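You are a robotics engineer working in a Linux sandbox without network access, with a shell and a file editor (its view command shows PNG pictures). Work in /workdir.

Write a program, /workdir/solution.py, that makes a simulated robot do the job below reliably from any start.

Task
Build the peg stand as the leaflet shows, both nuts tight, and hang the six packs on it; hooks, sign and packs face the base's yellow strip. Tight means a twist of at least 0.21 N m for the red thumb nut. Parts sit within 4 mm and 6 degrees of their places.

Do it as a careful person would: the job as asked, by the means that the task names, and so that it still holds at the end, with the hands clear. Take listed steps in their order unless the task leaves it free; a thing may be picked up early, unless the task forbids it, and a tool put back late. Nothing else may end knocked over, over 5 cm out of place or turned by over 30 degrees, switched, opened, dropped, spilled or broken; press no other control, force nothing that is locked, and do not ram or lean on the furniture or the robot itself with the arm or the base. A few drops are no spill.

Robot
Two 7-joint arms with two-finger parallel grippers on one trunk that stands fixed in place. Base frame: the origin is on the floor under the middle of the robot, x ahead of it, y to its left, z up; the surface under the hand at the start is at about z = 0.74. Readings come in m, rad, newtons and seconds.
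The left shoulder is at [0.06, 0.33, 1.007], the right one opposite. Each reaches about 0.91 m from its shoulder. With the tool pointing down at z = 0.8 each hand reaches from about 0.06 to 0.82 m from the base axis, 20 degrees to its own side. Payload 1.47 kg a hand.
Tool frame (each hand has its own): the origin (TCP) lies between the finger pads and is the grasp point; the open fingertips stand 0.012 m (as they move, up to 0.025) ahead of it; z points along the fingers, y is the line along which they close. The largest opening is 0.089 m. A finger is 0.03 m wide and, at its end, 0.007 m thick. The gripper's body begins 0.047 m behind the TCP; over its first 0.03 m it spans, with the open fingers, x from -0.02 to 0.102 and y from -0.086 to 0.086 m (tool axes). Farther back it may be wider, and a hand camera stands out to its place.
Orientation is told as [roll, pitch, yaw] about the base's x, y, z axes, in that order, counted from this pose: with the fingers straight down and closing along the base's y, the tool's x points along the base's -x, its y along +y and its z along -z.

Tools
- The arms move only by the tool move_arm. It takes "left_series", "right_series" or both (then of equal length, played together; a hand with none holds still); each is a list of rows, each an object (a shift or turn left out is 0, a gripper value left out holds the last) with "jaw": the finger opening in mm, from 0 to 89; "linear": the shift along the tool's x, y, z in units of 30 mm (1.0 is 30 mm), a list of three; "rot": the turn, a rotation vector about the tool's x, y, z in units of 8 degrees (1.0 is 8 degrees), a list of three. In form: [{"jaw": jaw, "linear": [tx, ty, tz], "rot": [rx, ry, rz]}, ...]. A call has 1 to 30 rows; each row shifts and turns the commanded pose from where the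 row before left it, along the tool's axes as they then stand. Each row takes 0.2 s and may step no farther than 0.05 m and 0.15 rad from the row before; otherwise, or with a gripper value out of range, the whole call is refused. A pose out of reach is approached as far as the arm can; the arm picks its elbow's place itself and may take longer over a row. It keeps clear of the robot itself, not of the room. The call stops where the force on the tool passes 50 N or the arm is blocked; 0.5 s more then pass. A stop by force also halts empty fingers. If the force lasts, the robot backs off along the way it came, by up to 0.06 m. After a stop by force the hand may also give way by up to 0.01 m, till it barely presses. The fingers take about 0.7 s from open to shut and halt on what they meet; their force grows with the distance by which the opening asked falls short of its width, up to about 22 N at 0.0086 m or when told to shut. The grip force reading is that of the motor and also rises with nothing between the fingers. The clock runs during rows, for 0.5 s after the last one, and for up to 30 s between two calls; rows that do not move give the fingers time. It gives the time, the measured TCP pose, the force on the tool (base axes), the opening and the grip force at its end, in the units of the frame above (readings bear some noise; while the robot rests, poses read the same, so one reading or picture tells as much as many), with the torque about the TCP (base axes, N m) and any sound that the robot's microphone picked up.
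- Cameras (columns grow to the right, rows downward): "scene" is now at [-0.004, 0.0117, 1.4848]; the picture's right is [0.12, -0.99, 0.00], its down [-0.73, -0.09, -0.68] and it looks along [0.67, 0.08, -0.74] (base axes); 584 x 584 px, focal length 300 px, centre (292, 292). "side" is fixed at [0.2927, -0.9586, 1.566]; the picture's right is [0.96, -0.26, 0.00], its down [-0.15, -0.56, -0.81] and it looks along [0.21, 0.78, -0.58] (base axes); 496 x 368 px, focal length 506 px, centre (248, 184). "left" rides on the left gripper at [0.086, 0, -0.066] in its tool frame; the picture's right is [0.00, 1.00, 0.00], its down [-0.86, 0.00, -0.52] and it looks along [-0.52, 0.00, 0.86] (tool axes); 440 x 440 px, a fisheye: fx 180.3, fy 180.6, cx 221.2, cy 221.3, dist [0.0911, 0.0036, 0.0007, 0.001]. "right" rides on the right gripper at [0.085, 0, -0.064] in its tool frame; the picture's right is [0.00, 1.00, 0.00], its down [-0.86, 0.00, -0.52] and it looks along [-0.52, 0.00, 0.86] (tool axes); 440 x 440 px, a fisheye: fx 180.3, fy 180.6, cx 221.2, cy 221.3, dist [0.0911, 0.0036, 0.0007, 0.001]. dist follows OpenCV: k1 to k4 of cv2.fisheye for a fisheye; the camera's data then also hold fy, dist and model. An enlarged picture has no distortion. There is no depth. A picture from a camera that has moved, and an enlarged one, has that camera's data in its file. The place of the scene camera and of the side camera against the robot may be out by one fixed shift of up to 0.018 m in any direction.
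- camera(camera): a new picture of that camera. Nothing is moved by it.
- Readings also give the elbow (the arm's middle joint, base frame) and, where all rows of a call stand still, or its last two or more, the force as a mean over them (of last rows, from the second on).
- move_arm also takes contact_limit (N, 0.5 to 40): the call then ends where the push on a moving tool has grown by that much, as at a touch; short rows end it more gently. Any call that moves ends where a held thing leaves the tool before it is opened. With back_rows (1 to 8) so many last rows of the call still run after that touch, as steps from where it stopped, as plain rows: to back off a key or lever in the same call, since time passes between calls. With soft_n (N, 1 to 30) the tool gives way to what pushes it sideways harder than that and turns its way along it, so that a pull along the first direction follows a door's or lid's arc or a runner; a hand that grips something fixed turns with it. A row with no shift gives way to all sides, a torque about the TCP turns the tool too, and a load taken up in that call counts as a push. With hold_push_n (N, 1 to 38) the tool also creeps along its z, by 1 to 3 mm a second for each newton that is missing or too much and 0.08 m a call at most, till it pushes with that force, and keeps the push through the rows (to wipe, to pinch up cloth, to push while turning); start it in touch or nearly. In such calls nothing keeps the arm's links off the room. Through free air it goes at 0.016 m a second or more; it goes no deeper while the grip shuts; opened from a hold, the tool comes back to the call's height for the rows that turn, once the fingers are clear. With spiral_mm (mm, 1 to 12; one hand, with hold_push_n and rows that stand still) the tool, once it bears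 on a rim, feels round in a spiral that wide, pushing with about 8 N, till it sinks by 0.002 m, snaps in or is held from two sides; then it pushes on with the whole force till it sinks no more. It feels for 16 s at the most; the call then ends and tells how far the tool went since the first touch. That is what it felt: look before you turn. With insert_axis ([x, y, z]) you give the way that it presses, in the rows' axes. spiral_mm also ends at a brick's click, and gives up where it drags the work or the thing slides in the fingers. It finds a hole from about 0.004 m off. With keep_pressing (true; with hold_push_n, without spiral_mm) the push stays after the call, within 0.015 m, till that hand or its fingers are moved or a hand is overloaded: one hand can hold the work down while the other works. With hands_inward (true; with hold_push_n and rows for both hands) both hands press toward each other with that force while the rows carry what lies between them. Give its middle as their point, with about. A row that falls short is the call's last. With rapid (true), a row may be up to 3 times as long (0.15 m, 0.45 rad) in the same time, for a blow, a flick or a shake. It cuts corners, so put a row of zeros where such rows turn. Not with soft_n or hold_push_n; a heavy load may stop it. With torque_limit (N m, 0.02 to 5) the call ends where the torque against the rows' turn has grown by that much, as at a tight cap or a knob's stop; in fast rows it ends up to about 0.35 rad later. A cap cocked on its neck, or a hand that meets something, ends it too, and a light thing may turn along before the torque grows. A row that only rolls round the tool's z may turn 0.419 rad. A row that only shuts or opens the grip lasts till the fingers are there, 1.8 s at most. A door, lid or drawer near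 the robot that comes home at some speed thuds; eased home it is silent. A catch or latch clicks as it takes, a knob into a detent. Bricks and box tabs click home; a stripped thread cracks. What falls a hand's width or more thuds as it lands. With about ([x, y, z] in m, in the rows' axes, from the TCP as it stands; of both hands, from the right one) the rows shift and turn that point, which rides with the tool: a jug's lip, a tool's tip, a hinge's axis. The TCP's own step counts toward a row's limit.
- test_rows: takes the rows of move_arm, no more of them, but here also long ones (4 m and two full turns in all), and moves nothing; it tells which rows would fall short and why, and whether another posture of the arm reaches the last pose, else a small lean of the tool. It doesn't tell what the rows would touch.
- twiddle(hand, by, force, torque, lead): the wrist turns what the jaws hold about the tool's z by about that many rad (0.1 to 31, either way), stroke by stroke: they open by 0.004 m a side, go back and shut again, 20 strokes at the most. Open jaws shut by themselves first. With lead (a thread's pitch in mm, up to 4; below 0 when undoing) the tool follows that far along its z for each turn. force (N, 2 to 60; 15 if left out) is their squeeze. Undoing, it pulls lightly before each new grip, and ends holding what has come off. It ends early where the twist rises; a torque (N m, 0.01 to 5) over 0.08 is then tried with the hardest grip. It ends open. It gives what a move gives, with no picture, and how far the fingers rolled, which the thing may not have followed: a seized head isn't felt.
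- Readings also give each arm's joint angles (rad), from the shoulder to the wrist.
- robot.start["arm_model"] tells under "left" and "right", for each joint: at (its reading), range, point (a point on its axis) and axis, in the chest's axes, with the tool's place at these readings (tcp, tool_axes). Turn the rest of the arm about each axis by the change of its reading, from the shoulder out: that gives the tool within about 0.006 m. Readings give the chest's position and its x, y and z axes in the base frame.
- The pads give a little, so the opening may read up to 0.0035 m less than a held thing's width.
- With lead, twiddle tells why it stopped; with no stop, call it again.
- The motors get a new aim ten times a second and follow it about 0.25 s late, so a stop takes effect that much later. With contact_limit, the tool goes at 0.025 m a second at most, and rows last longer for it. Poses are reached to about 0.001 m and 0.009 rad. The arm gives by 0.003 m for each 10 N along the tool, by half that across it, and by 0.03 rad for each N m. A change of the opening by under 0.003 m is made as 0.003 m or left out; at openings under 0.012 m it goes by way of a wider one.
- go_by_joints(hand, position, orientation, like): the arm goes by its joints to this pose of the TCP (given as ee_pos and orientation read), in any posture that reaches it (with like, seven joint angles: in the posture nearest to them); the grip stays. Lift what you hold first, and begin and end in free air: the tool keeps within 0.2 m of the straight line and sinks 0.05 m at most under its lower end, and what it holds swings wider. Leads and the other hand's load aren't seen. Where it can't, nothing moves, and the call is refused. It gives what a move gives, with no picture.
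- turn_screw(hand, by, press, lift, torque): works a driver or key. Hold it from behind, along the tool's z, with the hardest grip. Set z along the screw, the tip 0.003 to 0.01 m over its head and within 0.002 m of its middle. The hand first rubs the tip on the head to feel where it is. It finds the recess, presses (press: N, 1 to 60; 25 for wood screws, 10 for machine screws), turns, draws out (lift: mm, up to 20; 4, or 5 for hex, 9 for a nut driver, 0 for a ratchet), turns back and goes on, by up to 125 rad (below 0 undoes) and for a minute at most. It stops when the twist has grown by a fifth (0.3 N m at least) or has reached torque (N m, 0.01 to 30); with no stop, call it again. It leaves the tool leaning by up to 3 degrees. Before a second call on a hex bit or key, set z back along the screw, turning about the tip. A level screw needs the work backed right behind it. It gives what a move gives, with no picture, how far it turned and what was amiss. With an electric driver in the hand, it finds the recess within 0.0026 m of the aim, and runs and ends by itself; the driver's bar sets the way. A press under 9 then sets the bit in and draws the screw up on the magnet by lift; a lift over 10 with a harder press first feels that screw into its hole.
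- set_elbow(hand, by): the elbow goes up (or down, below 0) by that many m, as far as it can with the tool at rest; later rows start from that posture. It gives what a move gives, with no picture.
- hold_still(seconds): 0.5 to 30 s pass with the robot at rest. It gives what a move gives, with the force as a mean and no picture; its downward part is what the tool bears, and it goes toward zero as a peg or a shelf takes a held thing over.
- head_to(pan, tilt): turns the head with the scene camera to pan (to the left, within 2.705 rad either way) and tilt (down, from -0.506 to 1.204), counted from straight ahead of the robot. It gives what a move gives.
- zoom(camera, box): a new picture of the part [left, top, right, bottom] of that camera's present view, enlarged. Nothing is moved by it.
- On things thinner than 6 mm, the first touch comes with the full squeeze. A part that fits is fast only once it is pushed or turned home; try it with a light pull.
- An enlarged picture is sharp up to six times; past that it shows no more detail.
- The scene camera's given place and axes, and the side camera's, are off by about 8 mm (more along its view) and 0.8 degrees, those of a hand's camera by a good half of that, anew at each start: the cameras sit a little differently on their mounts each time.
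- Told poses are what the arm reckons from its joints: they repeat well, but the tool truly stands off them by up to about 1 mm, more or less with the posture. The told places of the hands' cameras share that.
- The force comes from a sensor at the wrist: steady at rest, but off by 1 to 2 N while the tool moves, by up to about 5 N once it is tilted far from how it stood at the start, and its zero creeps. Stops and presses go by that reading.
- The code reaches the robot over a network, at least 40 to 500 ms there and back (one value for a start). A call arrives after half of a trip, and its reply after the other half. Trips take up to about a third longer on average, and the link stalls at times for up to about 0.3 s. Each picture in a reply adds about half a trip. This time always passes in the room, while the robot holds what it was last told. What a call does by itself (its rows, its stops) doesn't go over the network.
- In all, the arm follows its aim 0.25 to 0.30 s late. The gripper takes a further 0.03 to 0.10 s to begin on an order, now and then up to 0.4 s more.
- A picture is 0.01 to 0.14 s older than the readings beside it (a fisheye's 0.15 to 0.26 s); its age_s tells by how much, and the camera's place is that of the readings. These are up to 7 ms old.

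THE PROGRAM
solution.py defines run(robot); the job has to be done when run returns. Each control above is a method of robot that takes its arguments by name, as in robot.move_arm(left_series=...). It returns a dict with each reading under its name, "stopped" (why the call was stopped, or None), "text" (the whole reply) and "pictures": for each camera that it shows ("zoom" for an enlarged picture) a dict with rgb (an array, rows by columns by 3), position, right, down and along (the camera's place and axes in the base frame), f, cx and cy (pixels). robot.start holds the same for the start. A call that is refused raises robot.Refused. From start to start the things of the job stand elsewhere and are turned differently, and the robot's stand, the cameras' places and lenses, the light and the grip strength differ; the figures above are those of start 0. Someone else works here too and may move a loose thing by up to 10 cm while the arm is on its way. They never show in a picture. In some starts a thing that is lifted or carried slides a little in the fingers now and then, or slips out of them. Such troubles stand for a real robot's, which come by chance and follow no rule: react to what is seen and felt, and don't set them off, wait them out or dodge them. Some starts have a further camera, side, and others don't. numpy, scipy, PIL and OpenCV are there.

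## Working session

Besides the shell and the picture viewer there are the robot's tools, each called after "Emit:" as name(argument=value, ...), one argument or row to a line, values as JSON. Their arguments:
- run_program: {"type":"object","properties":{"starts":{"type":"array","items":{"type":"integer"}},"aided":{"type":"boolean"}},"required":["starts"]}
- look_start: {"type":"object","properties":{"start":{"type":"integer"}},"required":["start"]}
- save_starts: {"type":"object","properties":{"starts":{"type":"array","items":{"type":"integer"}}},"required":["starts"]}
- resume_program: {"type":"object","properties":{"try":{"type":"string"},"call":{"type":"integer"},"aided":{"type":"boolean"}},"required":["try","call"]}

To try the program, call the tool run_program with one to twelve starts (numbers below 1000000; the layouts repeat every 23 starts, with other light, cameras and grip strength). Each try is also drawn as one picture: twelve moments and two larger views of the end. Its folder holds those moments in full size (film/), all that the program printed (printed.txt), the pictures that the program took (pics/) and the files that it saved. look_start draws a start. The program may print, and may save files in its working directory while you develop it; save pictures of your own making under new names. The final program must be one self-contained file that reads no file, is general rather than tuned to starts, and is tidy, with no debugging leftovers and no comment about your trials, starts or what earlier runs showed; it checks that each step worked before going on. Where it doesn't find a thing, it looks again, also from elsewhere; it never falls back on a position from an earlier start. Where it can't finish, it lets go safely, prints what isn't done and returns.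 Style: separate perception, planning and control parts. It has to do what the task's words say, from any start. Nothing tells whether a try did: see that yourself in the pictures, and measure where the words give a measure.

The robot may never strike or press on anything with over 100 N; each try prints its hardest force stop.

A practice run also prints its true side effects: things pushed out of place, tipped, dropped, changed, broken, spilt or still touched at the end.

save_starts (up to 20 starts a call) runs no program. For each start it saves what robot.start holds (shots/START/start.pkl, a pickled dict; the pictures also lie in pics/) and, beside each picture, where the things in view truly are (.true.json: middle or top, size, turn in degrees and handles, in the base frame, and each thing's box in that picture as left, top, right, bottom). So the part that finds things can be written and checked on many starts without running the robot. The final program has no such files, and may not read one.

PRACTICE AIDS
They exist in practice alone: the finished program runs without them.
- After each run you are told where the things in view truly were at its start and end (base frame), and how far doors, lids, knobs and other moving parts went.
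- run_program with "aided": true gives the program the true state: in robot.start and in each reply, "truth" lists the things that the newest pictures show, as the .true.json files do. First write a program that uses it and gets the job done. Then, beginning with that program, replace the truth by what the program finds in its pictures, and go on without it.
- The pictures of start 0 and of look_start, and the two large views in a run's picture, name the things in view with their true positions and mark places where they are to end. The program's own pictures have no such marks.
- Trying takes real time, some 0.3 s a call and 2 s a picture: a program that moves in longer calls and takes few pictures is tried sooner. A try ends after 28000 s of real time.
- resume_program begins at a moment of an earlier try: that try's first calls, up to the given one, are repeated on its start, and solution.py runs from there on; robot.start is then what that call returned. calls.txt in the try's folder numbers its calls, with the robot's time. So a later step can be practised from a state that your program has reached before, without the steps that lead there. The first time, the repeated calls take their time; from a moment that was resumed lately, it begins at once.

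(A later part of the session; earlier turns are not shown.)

```bash
cd /workdir && cat dev/spy.py dev/ed.py dev/lg.sh dev/stats.py dev/t11.py dev/replay.py; ls runs | tail -30
```

```text
# ===== dev only =====
import sys, pickle, time, traceback
np.set_printoptions(precision=1, suppress=True, linewidth=200)
_NAME = {'peg stand base': 'base', 'cross bar': 'bar', 'header sign': 'sign', 'red thumb nut': 'nut', 'white post': 'post', 'peg hook': 'hook'}
def _key(shape): return shape.colour if shape.kind == 'pack' else shape.kind
def _show(p): return '%s y%.0f l%.0f' % ((p[:3, 3] * 1000).round(1), yaw_of(p) / DEG, lean_of(p) / DEG)
def _tool(p): s = stance_of(p); return '%s y%.0f t%.0f' % ((p[:3, 3] * 1000).round(1), s[5] / DEG, np.hypot(s[3], s[4]) / DEG)
def _pack(p): return {**p, 'rgb': (cv2.imencode('.png', p['rgb'])[1])}
def snapshot(job):
    w = job.world
    return dict(bodies=[(_key(b.shape), b.pose.copy(), STEPS.index(b.slot) if b.slot else None) for b in w.bodies], clutter=np.packbits(w.clutter),
                cams={n: (c.mount, c.grey) for n, c in job.observer.cameras.items()},
                readings={k: v for k, v in job.rig.readings.items() if k not in ('pictures', 'text', 'truth')},
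                held={a.name: (w.bodies.index(a.held), [g.pose is a.grip.pose for g in a.held.shape.grips].index(True), a.offset) for a in job.rig.arms if a.held in w.bodies},
                failures={a.name: list(a.failures) for a in job.rig.arms}, last={_key(sh): (b.pose, b.airborne) for sh, b in w.last_seen.items()})
def restore(job, s):
    w = job.world; w.bodies = []; w.clutter = np.unpackbits(s['clutter'])[:w.clutter.size].reshape(w.clutter.shape) if 'clutter' in s else w.clutter
    for k, p, i in s['bodies']:
        b = Body(SHAPES.get(k) or PACKS[k], p); b.slot = STEPS[i] if i else None; w.bodies.append(b)
    for n, (m, g) in s['cams'].items(): job.observer.cameras[n].mount, job.observer.cameras[n].grey = m, g
    for k, (p, air) in s.get('last', {}).items(): b = Body(SHAPES.get(k) or PACKS[k], p); b.airborne = air; w.last_seen[b.shape] = b
    for a in job.rig.arms:
        a.held = None; a.failures = s.get('failures', {}).get(a.name, [])
        if a.name in s['held']:
            i, g, o = s['held'][a.name]; a.held = w.bodies[i]; a.grip = a.held.shape.grips[g]; a.offset = o
class Spy:
    def __init__(s, robot):
        s.r, s.start, s.Refused, s.n, s.pics, s.truth, s.job, s.clock = robot, robot.start, robot.Refused, 0, [], [], None, 0
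    def __getattr__(s, name):
        def call(**kw):
            s.n += 1; r = getattr(s.r, name)(**kw); s.clock = r.get('clock', s.clock)
            if name in ('zoom', 'camera'):
                s.pics.append(_pack(list(r['pictures'].values())[-1])); t = r.get('truth') or []
                if isinstance(t, dict): t = t.get('things', [])
                s.truth = list(t) + [u for u in s.truth if all(u['name'] != v['name'] or np.linalg.norm(np.subtract(u['centre'], v['centre'])) > .01 for v in t)]
            elif name == 'test_rows':
                if any('fall short' in k for k in r): print('   #%d test_rows:' % s.n, r['text'][:230].replace('\n', ' '))
            else:
                for h in ('left', 'right'):
                    if h + '_series' in kw or kw.get('hand') == h:
                        P = frame(r[h + '_ee_pos'], Rotation.from_euler('xyz', r[h + '_orientation']).as_matrix() @ FINGERS_DOWN); rows = kw.get(h + '_series', [])
                        o = ' '.join('%s=%s' % (k[:5], v) for k, v in kw.items() if not k.endswith(('series', 'axis', 'hand')))
                        ex = ' '.join('%s=%s' % (k[-12:], v) for k, v in r.items() if 'rolled' in k or 'since' in k or 'sound' in k or 'hear' in k)
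                        print('   #%d %.0fs %s %s%s %s %s F%s w%.1f J%s %s %s' % (s.n, s.clock, h[0].upper(), len(rows) or name, ' jaw%.0f' % rows[0]['jaw'] if rows and 'jaw' in rows[0] else '', o, _tool(P), np.array(r[h + '_wrist_force']), r[h + '_grip_width'] * 1000, np.array(r[h + '_joint angles']), (r['stopped'] or '').split(';')[0].replace('stopped in ', '').replace('the force on the tool changed by as much as was asked', 'TOUCH').replace(' (%s hand)' % h, '')[:90], ex))
            return r
        return call
    def err(s, b):
        ts = [t for t in s.truth if _NAME.get(t['name'], t['name'].split()[0]) == _key(b.shape)]
        if not ts: return ''
        t = min(ts, key=lambda t: np.linalg.norm(b.middle - t['centre'])); f = b.shape.folds
        return '%s e%s a%.0f t%.0f/%s' % (_key(b.shape), (b.middle - t['centre']) * 1000, wrap((yaw_of(b.pose) - t['yaw'] * DEG) * f) / f / DEG, lean_of(b.pose) / DEG, t['tilt'])
def spied(robot):
    sys.stdout = open('log.txt', 'w', buffering=1); spy = Spy(robot); job = spy.job = Job(spy)
    pickle.dump({**{k: v for k, v in robot.start.items() if k != 'pictures'}, 'pictures': {k: _pack(p) for k, p in robot.start.get('pictures', {}).items()}}, open('start.pkl', 'wb'))
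    def describe(a):
        if isinstance(a, Arm): return ('arm', a.name)
        if isinstance(a, Shape): return ('shape', _key(a))
        if isinstance(a, Slot): return ('slot', STEPS.index(a))
        if isinstance(a, Body): return ('body', job.world.bodies.index(a)) if a in job.world.bodies else None
        if isinstance(a, View): return ('view', a.camera.name, _pack(a.picture), [(b.shape.solids, b.pose) for b in a.screens])
        if isinstance(a, list): return ('list', [describe(x) for x in a])
        return ('raw', a)
    init = View.__init__
    def keep(v, c, p, sc=()): init(v, c, p, sc); v.picture = p
    View.__init__ = keep
    def watch(name):
        f = getattr(job.observer, name)
        def g(*args):
            rec = dict(method=name, args=[describe(a) for a in args], before=snapshot(job)); n = spy.n; spy.pics = []; spy.truth = spy.truth if name in ('calibrate', 'study') else []; t0 = time.process_time(); out = 'MISHAP'
            rec['overview'] = _pack(job.observer.overview.picture) if job.observer.overview else None
            if name in ('study', 'head_clues', 'calibrate'): rec['table'] = describe(job.observer.table)
            if name in ('study', 'head_clues'): rec['complete'] = describe(job.observer.complete_in[args[0]])
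            try: out = f(*args); return out
            finally:
                rec.update(pics=spy.pics, truth=spy.truth, after=snapshot(job)); pickle.dump(rec, open('o%04d_%s.pkl' % (n, name), 'wb'))
                bs = [a for a in args if isinstance(a, Body)] + [a.held for a in args if isinstance(a, Arm) and a.held] + [job.world.mounted(a.host) for a in args if isinstance(a, Slot) and name == 'align']
                if name == 'study': bs = [job.world.bodies[-1]] if out is not False and out is not np.False_ and out != 'MISHAP' else []; out = '%s at %s: %s' % (_key(args[0]), args[1] * 1000, out)
                if name == 'head_clues': out = '%s %s' % (_key(args[0]), [list(map(int, p * 1000)) for p in out] if out != 'MISHAP' else out)
                if name == 'review': out = str([_key(b.shape) for b in out]); bs = args[0]
                lack = [_key(sh) for sh in [*SHAPES.values(), *PACKS.values()] if job.world.lacks(sh) > 0]
                if name in ('survey', 'calibrate'): bs = [b for b in job.world.bodies if spy.err(b) and not b.slot and min(np.linalg.norm(b.middle - t['centre']) for t in spy.truth) > .005]
                print(' o%04d %s %.1fs %s %s %s' % (n, name, time.process_time() - t0, ' '.join('slid%s/%.0f' % (1000 * twist_between(inverse(a.offset), a.grip.pose)[:3], gap(inverse(a.offset), a.grip.pose)[1] / DEG) for a in args if isinstance(a, Arm) and a.held) if isinstance(out, (np.ndarray, View)) or out is None else out, 'lack %s' % lack if lack else '', '; '.join(spy.err(b) or _key(b.shape) + _show(b.pose) for b in bs if b)))
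        setattr(job.observer, name, g)
    for name in ('first_survey', 'calibrate', 'survey', 'head_clues', 'study', 'inspect', 'align', 'confirm', 'review'):
        if hasattr(job.observer, name): watch(name)
    shift, advance, nudge, safe, drag = job.shift, job.advance, job.handler.nudge, job.handler.make_safe, job.handler.drag_base
    def shift2(hop, slot): print(' HOP', hop.arm.name, _key(hop.part.shape), _show(hop.source), '->', _show(hop.target), hop.onto, 'grip', _tool(hop.grip.pose), 'w%.0f c%.1f' % (hop.grip.width, hop.grip.cost), 'cpu %.0f' % time.process_time()); return shift(hop, slot)
    def advance2(slot, tol): print('== %s  #%d %.0fs cpu %.0fs' % (slot.name, spy.n, spy.clock, time.process_time())); pickle.dump(snapshot(job), open('s%04d.pkl' % spy.n, 'wb')); return advance(slot, tol)
    def nudge2(p): print(' NUDGE', p.arm.name, _key(p.part.shape), _show(p.part.pose), _tool(p.tool), p.shift * 1000); return nudge(p)
    def drag2(d): print(' DRAG', _show(job.world.one('base').pose), '->', _show(d.target)); return drag(d)
    def safe2():
        e = sys.exc_info()[1]; print(' MISHAP #%d' % spy.n, repr(e))
        if not isinstance(e, Mishap): print('BUG', traceback.format_exc()); print('BUG', repr(e)[:100], file=sys.__stdout__)
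        return safe()
    job.shift, job.advance, job.handler.nudge, job.handler.make_safe, job.handler.drag_base = shift2, advance2, nudge2, safe2, drag2
    return spy, job
_run, _Job = run, Job
def run(robot):
    global Job
    t0 = time.time(); spy, job = spied(robot); Job = lambda robot: job
    try: experiment(spy, job) if 'experiment' in globals() else _run(spy)
    except Exception: print(traceback.format_exc()); print('CRASH', traceback.format_exc()[-300:], file=sys.__stdout__)
    finally: Job = _Job
    print('END #%d %.0fs cpu %.0fs real %.0fs' % (spy.n, spy.clock, time.process_time(), time.time() - t0))
def sub(f,a,b,n=1):
    import glob
    f=glob.glob('/workdir/src/%s*.py'%f)[0] if len(f)==1 else f
    s=open(f).read(); assert s.count(a)>=1,(f,a); assert n==0 or s.count(a)==1,('many',f,a); open(f,'w').write(s.replace(a,b))
def between(f,a,b,new):
    import glob
    f=glob.glob('/workdir/src/%s*.py'%f)[0] if len(f)==1 else f
    s=open(f).read(); i=s.index(a); j=s.index(b,i+1) if b else len(s); open(f,'w').write(s[:i]+new+s[j:])
#!/bin/bash
# lg.sh RUN:start from to   (call numbers); without numbers: only the non-move lines
d=$(ls -d /workdir/runs/$(printf %03d ${1%%:*})_start${1##*:}); 
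if [ -z "$2" ]; then grep -v '^   #\| survey [0-9.]*s *$' $d/log.txt | cut -c1-${W:-200}; else
awk -v a=$2 -v b=${3:-99999} '{ if (match($0,/^   #[0-9]+/)) n=substr($1,2)+0; if (n>=a && n<=b) print }' $d/log.txt | sed 's/ J\[[^]]*\]//; s/posit=.*like=\[[^]]*\]//; s/  */ /g' | cut -c1-${W:-200}; fi
import sys,glob,re,collections
for run in sys.argv[1:]:
    c=collections.defaultdict(collections.Counter); rolls=[]
    for f in sorted(glob.glob('/workdir/runs/%03d_*/log.txt'%int(run))):
        kind=None; tot=0
        for l in open(f):
            if l.startswith(' HOP'): kind=l.split()[2]; kind='pack' if kind in('green','pink','blue') else kind; kind+='' if ' slot ' in l else '-'+re.search(r' (table|air|seat) ',l).group(1); c[kind]['hops']+=1; tot=0
            elif ' align ' in l: c[kind]['align']+=1
            elif 'spira' in l: c[kind]['spiral']+=1
            elif 'test_rows' in l: c[kind]['testfail']+=1
            elif 'left the tool' in l: c[kind]['left']+=1
            if 'rolled=' in l:
                tot+=float(re.search(r'rolled=([-\d.]+)',l).group(1))
                if 'torque asked' in l: rolls.append(round(tot,1))
            m=re.search(r'(sound|hear)\S*=(.*)',l)
            if m: c[kind][m.group(2)[:30]]+=1
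    for k,v in c.items(): print(k,dict(v))
    print(rolls)
# confirm measurements vs truth: t11.py "runs" kinds
exec(open('/workdir/dev/replay.py').read().replace("__name__=='__main__'","False"))
import re
_loc=locate
def locate(*a,**k):
    global LAST; LAST=_loc(*a,**k); return LAST
if len(sys.argv)>3: exec(sys.argv[3])
R=collections.defaultdict(list)
for run in sys.argv[1].split():
  for f in sorted(_g.glob('/workdir/runs/%03d_*/log.txt'%int(run))):
    for l in open(f):
        m=re.match(r' o(\d+) confirm .* (%s) e'%sys.argv[2],l)
        if m:
            a='%s:%s'%(run,f.split('start')[1].split('/')[0])
            try: job=load(a,int(m.group(1))); w=job.world; arm,part,slot=job.args
            except Exception as e: continue
            if slot.host.shape.kind=='hook': w.mounted(slot.host).pose=w.one('base').pose@slot.host.pose
            try: out=job.redo()
            except IndexError: continue
            b,merit=LAST; goal=w.goal(slot)
            t=min((t for t in job.rec['truth'] if _NAME.get(t['name'],t['name'].split()[0])==_key(b.shape)),key=lambda t:np.linalg.norm(b.middle-t['centre']),default=None)
            if not t: continue
            true=(apply(inverse(goal),t['centre'])-b.shape.middle)*1000; off,ang=w.misfit(b,slot); ty=wrap((t['yaw']*DEG-yaw_of(goal))*b.shape.folds)/b.shape.folds/DEG
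            R[b.kind].append(np.r_[off*1000-true,merit])
            if b.kind=='pack' or not out or np.abs(off).max()>.0025 or merit<.5: print(a,m.group(1),slot.name[:12],out,'m%.2f'%merit,'seen',(off*1000).round(1),'a%.0f y%.0f'%(ang/DEG,wrap(yaw_of(b.pose)-yaw_of(goal))/DEG),'true',true.round(1),'y%.0f t%d'%(ty,t['tilt']))
for k,v in R.items(): print(k,len(v),'mean',np.mean(v,0).round(2),'std',np.std(v,0).round(2),'min merit %.2f'%np.min(v,0)[3])
exec(open('/workdir/dev/env.py').read())
exec(open('/workdir/dev/spy.py').read().split('_run, _Job')[0])
def _un(p): return {**p,'rgb':cv2.imdecode(p['rgb'],1)}
class Replay:
    def __init__(s,start,pics): s.start,s.pics=start,list(pics)
    def zoom(s,**k): return {'pictures':{'zoom':_un(s.pics.pop(0))}}
    def camera(s,camera): return {'pictures':{camera:_un(s.pics.pop(0))}}
def rundir(n):
    n=str(n).split(':'); return sorted(_g.glob('/workdir/runs/%03d_start%s'%(int(n[0]),n[1] if len(n)>1 else '*')))[0]
def load(run,n,state='before'):
    d=rundir(run); f=_g.glob(d+'/o%04d_*.pkl'%n)[0] if isinstance(n,int) else sorted(_g.glob(d+'/o*_%s.pkl'%n))[0]
    rec=pickle.load(open(f,'rb')); st=pickle.load(open(d+'/start.pkl','rb')); st['pictures']={k:_un(p) for k,p in st['pictures'].items()}
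    job=Job(Replay(st,rec['pics'])); job.rig.readings.update(rec[state]['readings']); restore(job,rec[state])
    if rec['overview']: job.observer.overview=View(job.observer.cameras['scene'],_un(rec['overview']))
    def un(a):
        if a[0]=='arm': return job.rig.arms[a[1]=='right']
        if a[0]=='slot': return STEPS[a[1]]
        if a[0]=='shape': return SHAPES.get(a[1]) or PACKS[a[1]]
        if a[0]=='body': return job.world.bodies[a[1]]
        if a[0]=='list': return [un(x) for x in a[1]]
        if a[0]=='view':
            sc=[]
            for so,p in a[3]: sh=Shape('limb'); sh.solids=so; sc.append(Body(sh,p))
            return View(job.observer.cameras[a[1]],_un(a[2]),sc)
        return a[1]
    job.views=[]
    if 'table' in rec: job.observer.table=un(rec['table'])
    if 'complete' in rec: job.observer.complete_in=dict.fromkeys(PARTS,un(rec['complete']))
    for m in ('hand_view','scene_view','table_view'):
        def w(*a,f=getattr(job.observer,m),**k):
            v=f(*a,**k); job.views+=[v] if v else []; return v
        setattr(job.observer,m,w)
    job.args=[un(a) for a in rec['args']] if state=='before' else []; job.rec=rec; job.spy=Spy.__new__(Spy); job.spy.truth=rec['truth']
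    if rec['method']=='study' and state=='before': job.views=list(job.args[2])
    job.redo=lambda: getattr(job.observer,rec['method'])(*job.args)
    return job
def state(run,n):
    d=rundir(run); s=pickle.load(open(d+'/s%04d.pkl'%n,'rb')); st=pickle.load(open(d+'/start.pkl','rb')); st['pictures']={k:_un(p) for k,p in st['pictures'].items()}
    job=Job(Replay(st,[])); job.rig.readings.update(s['readings']); restore(job,s); return job
if __name__=='__main__' and sys.argv[0].endswith('replay.py'):
    ims=[]
    for n in sys.argv[2:]:
        job=load(sys.argv[1],int(n))
        try: print(job.rec['method'], type(job.redo()))
        except Mishap as m: print('mishap',m)
        ims+=[draw(v,job.world.bodies,1.4 if v.size[0]<500 else 1.06) for v in job.views]
    mont('/tmp/a.png',ims,3 if ims[0].shape[1]<700 else 1)
020_start250
020_start251
020_start252
021_start257
021_start267
021_start269
021_start271
022_start276
022_start280
022_start281
022_start290
022_start292
022_start293
023_start234
023_start239
023_start244
023_start248
023_start251
024_start300
024_start301
024_start302
024_start305
024_start307
024_start309
025_start300
025_start301
025_start302
025_start305
025_start307
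025_start309
```

```bash
cd /workdir && python3 dev/t11.py "21 22 25" "green|pink|blue" 2>&1 | tail -100
```

```text
22:276 0368 rear green p True m0.70 seen [-1.6  0.7  0.2] a6 y6 true [-0.6 -2.9  2.5] y5 t2
22:276 0399 rear pink pa True m0.68 seen [-0.9  0.2  1.4] a2 y-1 true [-0.6 -0.1  1.5] y-2 t1
22:276 0535 front pink p True m0.64 seen [-1.5  1.4  0.8] a2 y-0 true [-1.6  1.4  0.5] y0 t2
22:276 0569 front blue p True m0.62 seen [-0.2  0.6  1. ] a3 y-3 true [-1.3  0.4  0.5] y-3 t1
22:280 0344 rear green p True m0.77 seen [ 1.8 -0.6  2.1] a4 y4 true [ 2.3 -0.2  1.5] y3 t2
22:280 0376 rear pink pa True m0.75 seen [-0.3 -0.5  1.2] a1 y-1 true [-0.1 -0.7  1.5] y-2 t1
22:280 0403 rear blue pa True m0.83 seen [0.  1.  1.8] a1 y-1 true [-0.4  1.1  1.5] y-1 t1
22:281 0316 rear green p True m0.77 seen [-0.9 -1.7  2. ] a2 y2 true [-2.3 -1.4  1.5] y2 t1
22:281 0349 rear pink pa True m0.70 seen [-1.4 -0.   2.7] a1 y-0 true [-2.6 -0.4  1.5] y-0 t1
22:281 0379 rear blue pa True m0.77 seen [-0.8  1.   2.2] a1 y-1 true [-1.7  1.5  1.5] y-0 t1
22:281 0411 rear blue pa False m0.52 seen [2.1 9.8 0.3] a6 y-5 true [-0.7 14.2  2.5] y-5 t0
22:292 0347 rear pink pa True m0.75 seen [-0.1 -0.2  2.1] a2 y-1 true [-0.1  0.1  1.5] y-1 t1
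22:292 0412 front green  False m0.68 seen [-1.6 -4.1  0.9] a3 y-3 true [-1.3 -3.1  0.5] y-3 t1
22:292 0466 front pink p True m0.63 seen [-0.5 -1.   1.4] a2 y1 true [-0.2 -0.7  0.5] y1 t1
22:293 0373 rear pink pa True m0.75 seen [-0.  -0.8  2.6] a2 y1 true [-0.4 -1.3  1.5] y1 t2
22:293 0403 rear blue pa True m0.75 seen [ 0.9 -1.7  2.6] a1 y0 true [ 0.1 -2.6  1.5] y0 t0
22:293 0431 front green  True m0.70 seen [-0.2 -2.4  1.5] a2 y-2 true [-0.4 -3.2  1.5] y-1 t2
25:300 0437 rear green p True m0.78 seen [ 0.9 -1.1  1.8] a5 y5 true [ 1.9 -0.5  1.5] y4 t0
25:301 0438 rear green p True m0.68 seen [1.3 0.1 1.6] a1 y1 true [ 1.4 -0.2  1.5] y1 t1
25:301 0472 rear pink pa True m0.71 seen [1.5 1.5 2.1] a2 y-0 true [1.4 1.  1.5] y-0 t2
25:301 0514 rear blue pa True m0.68 seen [ 1.8 -0.9  1.8] a1 y-1 true [ 1.5 -2.9  1.5] y-1 t1
25:301 0546 front green  True m0.60 seen [ 1.8 -0.1  0.6] a3 y3 true [ 1.8 -0.5  0.5] y3 t1
25:301 0703 front green  True m0.58 seen [ 2.4 -0.6 -0.2] a3 y3 true [ 0.8 -2.5  0.5] y-0 t1
25:301 0752 front green  False m0.62 seen [2.6 0.5 3.2] a2 y1 true [0.8 0.5 0.5] y1 t1
25:301 0787 front pink p True m0.60 seen [2.2 0.8 0.8] a3 y2 true [ 1.8 -0.3  0.5] y2 t2
25:301 1016 front pink p True m0.56 seen [2.  1.4 2. ] a4 y-4 true [ 0.8 -1.4  0.5] y-1 t1
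25:301 1259 front pink p False m0.36 seen [-4.9 -4.2  2.4] a4 y3 true [ 0.4 27.6  1.5] y4 t1
25:301 1353 front pink p True m0.65 seen [ 0.2 -0.6  0.8] a1 y-0 true [-0.2 -1.4  0.5] y-0 t1
25:301 1389 front blue p True m0.60 seen [ 0.6  0.2 -0.2] a1 y1 true [ 0.8 -1.3  0.5] y-0 t2
25:302 0516 rear green p True m0.80 seen [-0.4 -0.2  2.1] a2 y1 true [ 0.2 -0.8  1.5] y1 t2
25:302 0547 rear pink pa True m0.80 seen [-1.1 -1.   2.9] a0 y-0 true [-0.2 -1.5  1.5] y0 t0
25:302 0578 rear blue pa True m0.75 seen [-0.7  0.7  2.2] a1 y1 true [-0.9 -0.4  1.5] y0 t1
25:302 0611 front green  True m0.69 seen [-0.4  0.3  1.7] a1 y0 true [-0.1 -0.6  0.5] y0 t0
25:302 0637 front pink p True m0.63 seen [-0.6 -0.2  0.9] a1 y1 true [-0.5 -1.4  0.5] y0 t0
25:302 0670 front blue p False m0.76 seen [-0.2 -4.8  0.7] a2 y-2 true [-0.1 -6.1  0.5] y-2 t1
25:302 0707 front blue p True m0.77 seen [-0.3  2.5  1.3] a1 y-1 true [-0.4  1.   0.5] y-1 t1
25:305 0413 rear green p True m0.83 seen [-0.9  0.2  1.4] a1 y-1 true [-1.1 -0.4  1.5] y-1 t1
25:305 0443 rear pink pa True m0.73 seen [-0.6 -0.1  1.8] a1 y-1 true [-0.7 -0.6  1.5] y-1 t1
25:305 0474 rear blue pa True m0.77 seen [-0.1  1.5  0.4] a2 y1 true [-0.1  0.2  1.5] y1 t2
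25:305 0508 front green  True m0.73 seen [-2.2  1.4 -0.4] a2 y-1 true [-1.7  1.5  0.5] y-1 t2
25:305 0539 front pink p True m0.69 seen [-1.3  0.6 -1.9] a2 y-2 true [-0.7  0.   0.5] y-2 t1
25:305 0571 front blue p True m0.77 seen [-0.2  1.4  1. ] a1 y-1 true [-0.7  2.1  0.5] y-1 t0
25:307 0448 rear green p False m0.81 seen [ 0.1 -4.3  1.9] a2 y-1 true [-0.2 -5.7  1.5] y-1 t1
25:307 0478 rear pink pa True m0.72 seen [0.2 1.1 1.6] a2 y-1 true [ 0.  -0.2  1.5] y-1 t2
25:307 0508 rear blue pa False m0.79 seen [-0.1 -3.9  2.5] a0 y-0 true [-0.1 -3.6  1.5] y0 t0
25:307 0541 front green  True m0.74 seen [ 0.6 -2.6  1.5] a3 y-1 true [ 0.1 -3.1  0.5] y-1 t3
25:307 0574 front pink p True m0.71 seen [0.1 1.4 1. ] a2 y-0 true [0.3 0.5 0.5] y0 t2
25:307 0608 front pink p False m0.66 seen [ 0.5 -4.7  1.3] a1 y1 true [ 0.1 -5.5  0.5] y1 t1
25:307 0637 front blue p True m0.72 seen [ 0.2 -0.5  1.3] a1 y-0 true [ 0.3 -0.9  0.5] y0 t1
pack 49 mean [ 0.1 -0.2  0.3  0.7] std [1.1 4.7 0.9 0.1] min merit 0.36
```

```bash
cd /workdir && W=190 dev/lg.sh 25:302 645 712; echo; W=190 dev/lg.sh 25:307 425 452
```

```text
 #646 1370s R 30 [ 599.5 -282.9 902.1] y47 t0 F[-0.1 0.7 0.8] w66.8 
 #647 1371s R 3 [ 612.9 -254.5 885.5] y24 t0 F[-0.2 1.4 -0.2] w66.8 
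 o0647 inspect 0.1s blue e[2.1 0.3 0.4] a-0 t0/0
 #650 1372s R 1 [ 613.1 -255. 887.1] y24 t0 F[0. 0.5 0.2] w66.8 
 #651 1375s R 11 conta=6 [ 613.5 -255.5 832.3] y23 t0 F[-0.1 0.8 0.2] w66.8 
 #652 1376s R 1 jaw53 [ 613.5 -255.5 832.5] y23 t0 F[0.2 0.8 0.4] w55.1 
 #653 1378s R 4 [ 613. -255. 866.4] y23 t0 F[ 0.1 0.5 -0.2] w55.1 
 #655 1386s R 30 [ 313.5 -121. 899.5] y92 t0 F[0.2 0.3 0.2] w55.1 
 #656 1392s R 30 [ 313.1 -120.4 899.4] y-139 t1 F[0. 0.7 0.1] w55.1 
 #657 1399s R 30 [ 334.6 -110.4 899.6] y-10 t0 F[-0.3 0.6 0.7] w55.1 
 #658 1402s R 8 [484.7 -40. 875. ] y-10 t1 F[-0.1 0.6 -0.1] w55.1 
 o0658 align 0.6s slid[-3. 0.1 1.8]/5 blue e[ 2.8 -0.4 -2.1] a-1 t4/1; hook e[ 0.4 -0.5 -0.3] a-0 t1/2
 #662 1404s R 3 [489.6 -42.3 897.6] y-11 t4 F[ 0.2 0.3 -0.2] w55.1 
 #663 1405s R 1 [489.3 -41.1 898.1] y-11 t4 F[-0.1 0.2 0. ] w55.1 
 #664 1406s R 1 [489.6 -42. 898.5] y-11 t4 F[0. 0.7 0.4] w55.1 
 #665 1409s R 13 conta=3 [511.4 -45.1 892.6] y-11 t4 F[0.1 0.3 0.1] w55.1 
 #666 1410s R 3 conta=3 [523.9 -48.1 893.5] y-11 t4 F[0. 0.6 0.1] w55.1 
 #667 1411s R 1 conta=3 [523.8 -47.9 893.3] y-11 t4 F[-0.1 0.5 0.4] w55.1 
 #668 1412s R 3 conta=3 [523. -47.7 887.9] y-11 t5 F[0.5 0.7 1. ] w55.1 
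 #669 1414s R 1 jaw67 [522.8 -47.7 887.7] y-11 t5 F[0.1 0.6 0.6] w66.8 
 #670 1415s R 6 [520.9 -48.7 940.6] y-11 t5 F[0.3 0.6 0.2] w66.8 
 o0670 confirm 0.2s False blue e[ 5.5 -0.3 -2. ] a1 t1/1
front blue pack: the front blue pack does not sit in its place
 MISHAP #672 Mishap('the front blue pack does not sit in its place')
 #674 1420s R 15 [ 469.7 -565.4 1068.8] y-90 t0 F[0.3 0.7 0.6] w66.8 
 #675 1422s R go_by_joints [ 466.9 -565.4 1067. ] y-90 t0 F[0.1 0.5 0.3] w66.8 
 o0675 survey 0.4s lack ['blue'] 
 o0677 head_clues 0.1s blue [[576, -52, 797], [588, -608, 740], [653, -60, 740], [543, -50, 862], [537, -666, 740]] lack ['blue'] 
 #680 1427s R 16 [ 516.2 -18.9 1019.3] y-90 t0 F[-0.2 0.5 0.8] w66.8 
 #683 1430s R 11 [504.5 -53. 997.8] y0 t0 F[0.1 0.6 0.5] w66.8 
 #686 1437s R 30 [ 510.6 -68.2 1021.2] y-129 t0 F[0.1 0.4 0.9] w66.8 
 #687 1444s R 30 [ 516.4 -84.1 1021.5] y102 t0 F[-0.4 0.6 0.1] w66.8 
 #688 1445s R 3 [ 516.7 -85.1 1021.5] y90 t0 F[-0.1 0.4 0.6] w66.8 
 o0689 study 8.1s blue at [576.9 -52.6 797.4]: True blue e[ 0.9 -0.2 1. ] a0 t1/1
 #691 1458s R 15 [ 467.8 -566.7 1066.7] y40 t0 F[0. 1. 0.6] w66.8 
== front blue pack #691 1458s cpu 136s
 HOP right blue [525.5 -48.4 801. ] y-103 l1 -> [529.7 -47.8 799.8] y-101 l1 seat grip [ 0. -10.6 85.6] y90 t15 w55 c0.4 cpu 136
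 #692 1458s R 1 jaw67 [ 468. -566.2 1066.7] y40 t0 F[0.1 1. 0.5] w66.8 
 #694 1465s R 30 [ 497.2 -192.8 1065.4] y-101 t11 F[-0.3 1. 0.8] w66.8 
 #695 1469s R 14 [507.8 -43.4 942. ] y-13 t16 F[0.2 0.9 0.8] w66.8 
 o0695 inspect 0.1s blue e[-1.8 -0.5 1.1] a0 t2/1
 #698 1470s R 1 [502.9 -44.9 942.4] y-13 t17 F[-0.1 0.4 0.8] w66.8 
 #699 1473s R 12 conta=6 [510.6 -46. 886. ] y-13 t17 F[0. 0.5 1. ] w66.8 
 #700 1474s R 1 conta=6 [511. -46. 886.3] y-13 t17 F[0.7 0.8 0.6] w66.8 
 #701 1476s R 1 jaw53 [511.1 -45.9 886.5] y-13 t17 F[0.6 0.9 0.7] w55.1 
 #702 1477s R 2 conta=3 [519.8 -46.5 889.7] y-11 t15 F[0.1 0.6 0.3] w55.1 
 #703 1478s R 1 conta=3 [519.8 -47.4 888.5] y-11 t15 F[-0.2 0.4 0.1] w55.1 
 #704 1478s R 1 conta=3 [518.7 -47.3 888.5] y-11 t15 F[0.1 0.6 0. ] w55.1 
 #705 1480s R 3 conta=3 [519.6 -47. 886.8] y-12 t15 F[0. 0.2 1.7] w55.1 row 3: TOUCH 
 #706 1481s R 1 jaw67 [519.5 -47. 886.8] y-12 t15 F[0.1 0.5 0.8] w66.8 
 #707 1483s R 6 [512.3 -46.9 942.8] y-12 t15 F[0.1 0.4 0.5] w66.8 
 o0707 confirm 0.1s True blue e[-0.9 0.3 1.2] a1 t1/1
 #711 1488s R 16 [ 467.7 -565.9 1066.3] y-90 t0 F[0.5 0.7 0.9] w66.8 
 #712 1489s R go_by_joints [ 466.7 -565.4 1066.9] y-90 t0 F[0.7 0.5 0.5] w66.8 
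 o0712 survey 0.3s 
 o0714 review 0.3s [] green e[-0.9 0.6 0.2] a-0 t3/2; green e[-0.6 0.2 1. ] a-0 t1/1; pink e[ 1.8 -0.4 -1.3] a1 t1/0; pink e[ 0.5 -0.5 -1.5] a-0 t0/2; blue e[ 0.5 -0.1 -1.4] a1 t0/2; blue e[
The peg stand is built and stocked.
END #715 1489s cpu 137s real 2001s

 #425 1031s R 4 [ 590.6 -301.7 865.7] y-32 t15 F[-0.2 -0.1 -0.8] w55.2 
 #427 1037s R 21 [544.7 47.2 874.5] y2 t15 F[-0.3 0.1 -0.3] w55.2 
 o0427 align 0.5s slid[-2.5 0.1 2.5]/1 green e[ 3.4 0. 15. ] a0 t1/1; hook e[-0.5 -0.9 2.4] a1 t5/1
 #431 1040s R 4 [551.3 46.5 904.5] y3 t11 F[-0.2 -0.2 -0.8] w55.2 
 #432 1043s R 13 conta=3 [567.8 46.2 901.3] y3 t11 F[-0.4 -0.1 -0.4] w55.2 row 11: TOUCH 
 #433 1046s R 9 [539.2 45.3 884.7] y3 t11 F[ 0. 0. -0.6] w55.2 
 o0433 align 0.5s slid[ 0.6 0.6 17.2]/4 green e[ 1.7 0.8 -1.6] a1 t8/3; hook e[-1.3 -0.5 1.3] a-1 t3/1
 #437 1050s R 5 [551. 47.8 917.1] y1 t16 F[-0.2 -0.4 -0.5] w55.2 
 #438 1051s R 1 [549.3 47.1 916.3] y1 t16 F[-0.3 -0.3 -0.5] w55.2 
 #439 1052s R 1 [550.4 46.8 916.3] y1 t16 F[-0.2 -0.2 -0.6] w55.2 
 #440 1053s R 1 [550.4 47.9 916.2] y2 t16 F[-0.2 -0.1 -0.7] w55.2 
 #441 1056s R 13 conta=3 [572.9 47.8 910.6] y1 t16 F[-0.3 -0.4 -0.6] w55.2 
 #442 1059s R 8 conta=3 [608. 48.1 907.4] y1 t16 F[-0.5 -0.3 -0.6] w55.2 
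 #443 1060s R 1 conta=3 [609.1 49.2 909.1] y1 t16 F[-0.4 -0.6 -0.5] w55.2 
 #444 1061s R 1 conta=3 [609.1 49. 907.5] y2 t16 F[-0.2 -0.5 -0.7] w55.2 
 #445 1062s R 1 conta=3 [607.9 48.8 908.4] y1 t16 F[-0.3 -0.1 -0.7] w55.2 
 #446 1064s R 3 conta=3 [609.1 49.1 904.4] y1 t16 F[-0.6 -0.1 0.1] w55.2 
 #447 1065s R 1 jaw67 [609.1 48.6 904. ] y1 t16 F[-0.3 -0.3 -0.2] w66.9 
 #448 1067s R 4 [603.2 49. 942.3] y1 t16 F[ 0. -0.1 -0.4] w66.9 
 o0448 confirm 0.2s True green e[ 3.2 -0.8 -0.7] a0 t3/1
 #452 1073s R 15 [ 468. -563.7 1065.7] y-90 t0 F[-0.1 -0.4 -0.6] w66.9 
 o0452 survey 0.5s 
== rear pink pack #454 1073s cpu 79s
 HOP right pink [ 651.2 -340.6 744. ] y-124 l1 -> [623.4 -30. 799.5] y-88 l0 slot grip [ 0. -7. 85.8] y90 t35 w55 c0.0 cpu 79
```

```bash
cd /workdir && python3 dev/t11.py "21 22 25" "post|bar|sign|hook|nut" 2>&1 | tail -22; cat dev/errs.py | head -40; cat dev/t10.py; grep -h " review " runs/025_*/log.txt | cut -c1-420
```

```text
22:280 0199 hook for the True m0.85 seen [-1.   2.   2.6] a1 y0 true [-0.7  1.6  0.5] y1 t0
25:309 0194 hook for the True m0.84 seen [-0.3 -1.   3. ] a1 y-0 true [-0.8 -1.4  0.5] y0 t1
post 32 mean [-0.  -0.2  0.9  0.8] std [0.6 0.8 0.5 0.1] min merit 0.62
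hook 43 mean [0.  0.6 1.1 0.8] std [0.6 0.9 0.8 0.1] min merit 0.62
sign 15 mean [ 0.1 -0.1  0.8  0.8] std [0.6 0.8 0.5 0.1] min merit 0.60
nut 15 mean [-0.4  0.3  0.5  0.8] std [0.7 0.5 0.3 0.1] min merit 0.52
bar 6 mean [-0.3  0.3  0.6  0.6] std [0.8 0.5 0.3 0.1] min merit 0.54
import sys,glob,re,collections,numpy as np
d=collections.defaultdict(list)
for f in glob.glob('/workdir/runs/%03d_*/log.txt'%int(sys.argv[1])):
    for l in open(f):
        m=re.match(r' o\d+ (inspect|align|confirm)',l)
        if m:
            for i,(k,e,a) in enumerate(re.findall(r'(\w+) e\[([^]]*)\] a(-?\d+)',l)):
                d[m.group(1)+('-host' if i else ''),'pack' if k in('green','pink','blue') else k].append([*map(float,e.split()),float(a)])
np.set_printoptions(precision=1,suppress=True)
for k,v in sorted(d.items()): v=np.array(v); print(k,len(v),'med',np.median(v,0),'max',np.abs(v).max(0))
# replay studies: t10.py RUN:start/n ... ; prints merit, error; montage
exec(open('/workdir/dev/replay.py').read().replace("__name__=='__main__'","False"))
_ap=any_pose
def any_pose(*a,**k):
    global LAST; LAST=_ap(*a,**k); return LAST
ims=[]
for a in sys.argv[1:]:
    run,n=a.split('/'); job=load(run,int(n)); out=job.redo(); b,m=LAST
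    print(a,out,'merit %.2f'%m,job.spy.err(b)); sh=job.args[0]
    if sh in job.world.last_seen or out:
        last=job.rec['before']['last'].get(_key(sh))
        if last: b2,m2=locate(sh,last[0],job.views,job.world.others(b),8,2); print('   from last: %.2f'%m2,job.spy.err(b2))
    ims+=[draw(v,job.world.others(b)*0+[b],330/v.size[1]) for v in job.views]
mont('/tmp/a.png',ims,4)
 o1396 review 0.4s ['pink', 'blue', 'pink']  green e[-1.1 -1.3 -0.8] a-0 t2/1; pink e[ 0.9 -4.8  0. ] a-4 t2/0; blue e[-0.1 -1.4  2.1] a0 t3/2; blue e[-0.1 -0.8  1. ] a-0 t4/2; green e[ 1.1 -1.2  1.2] a1 t2/1; pink e[-0.3 -2.5  3.6] a-1 t4/1
 o0714 review 0.3s []  green e[-0.9  0.6  0.2] a-0 t3/2; green e[-0.6  0.2  1. ] a-0 t1/1; pink e[ 1.8 -0.4 -1.3] a1 t1/0; pink e[ 0.5 -0.5 -1.5] a-0 t0/2; blue e[ 0.5 -0.1 -1.4] a1 t0/2; blue e[-1.2  0.3 -0.2] a1 t1/1
 o0578 review 0.3s ['green', 'blue', 'blue']  green e[-1.5 -1.5 -3.2] a0 t3/2; green e[3.2 1.3 0.5] a-0 t4/2; pink e[0.7 0.9 0.3] a1 t1/1; pink e[-0.2  0.6 -1.9] a-0 t1/1; blue e[4.4 1.8 1. ] a1 t5/2; blue e[-1.2 -0.8 -3.5] a-0 t3/0
 o0643 review 0.3s ['green', 'pink']  green e[ 1.8 -0.2  0.2] a0 t3/2; green e[ 0.5 -0.5  1.6] a0 t3/2; pink e[ 3.9 -1.1 -0.2] a0 t2/2; blue e[ 2.5 -0.5 -0.8] a-0 t1/1; blue e[-2.5 -0.4  2.4] a0 t4/1; pink e[ 1.5 -0.2  3.4] a-1 t4/1
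```

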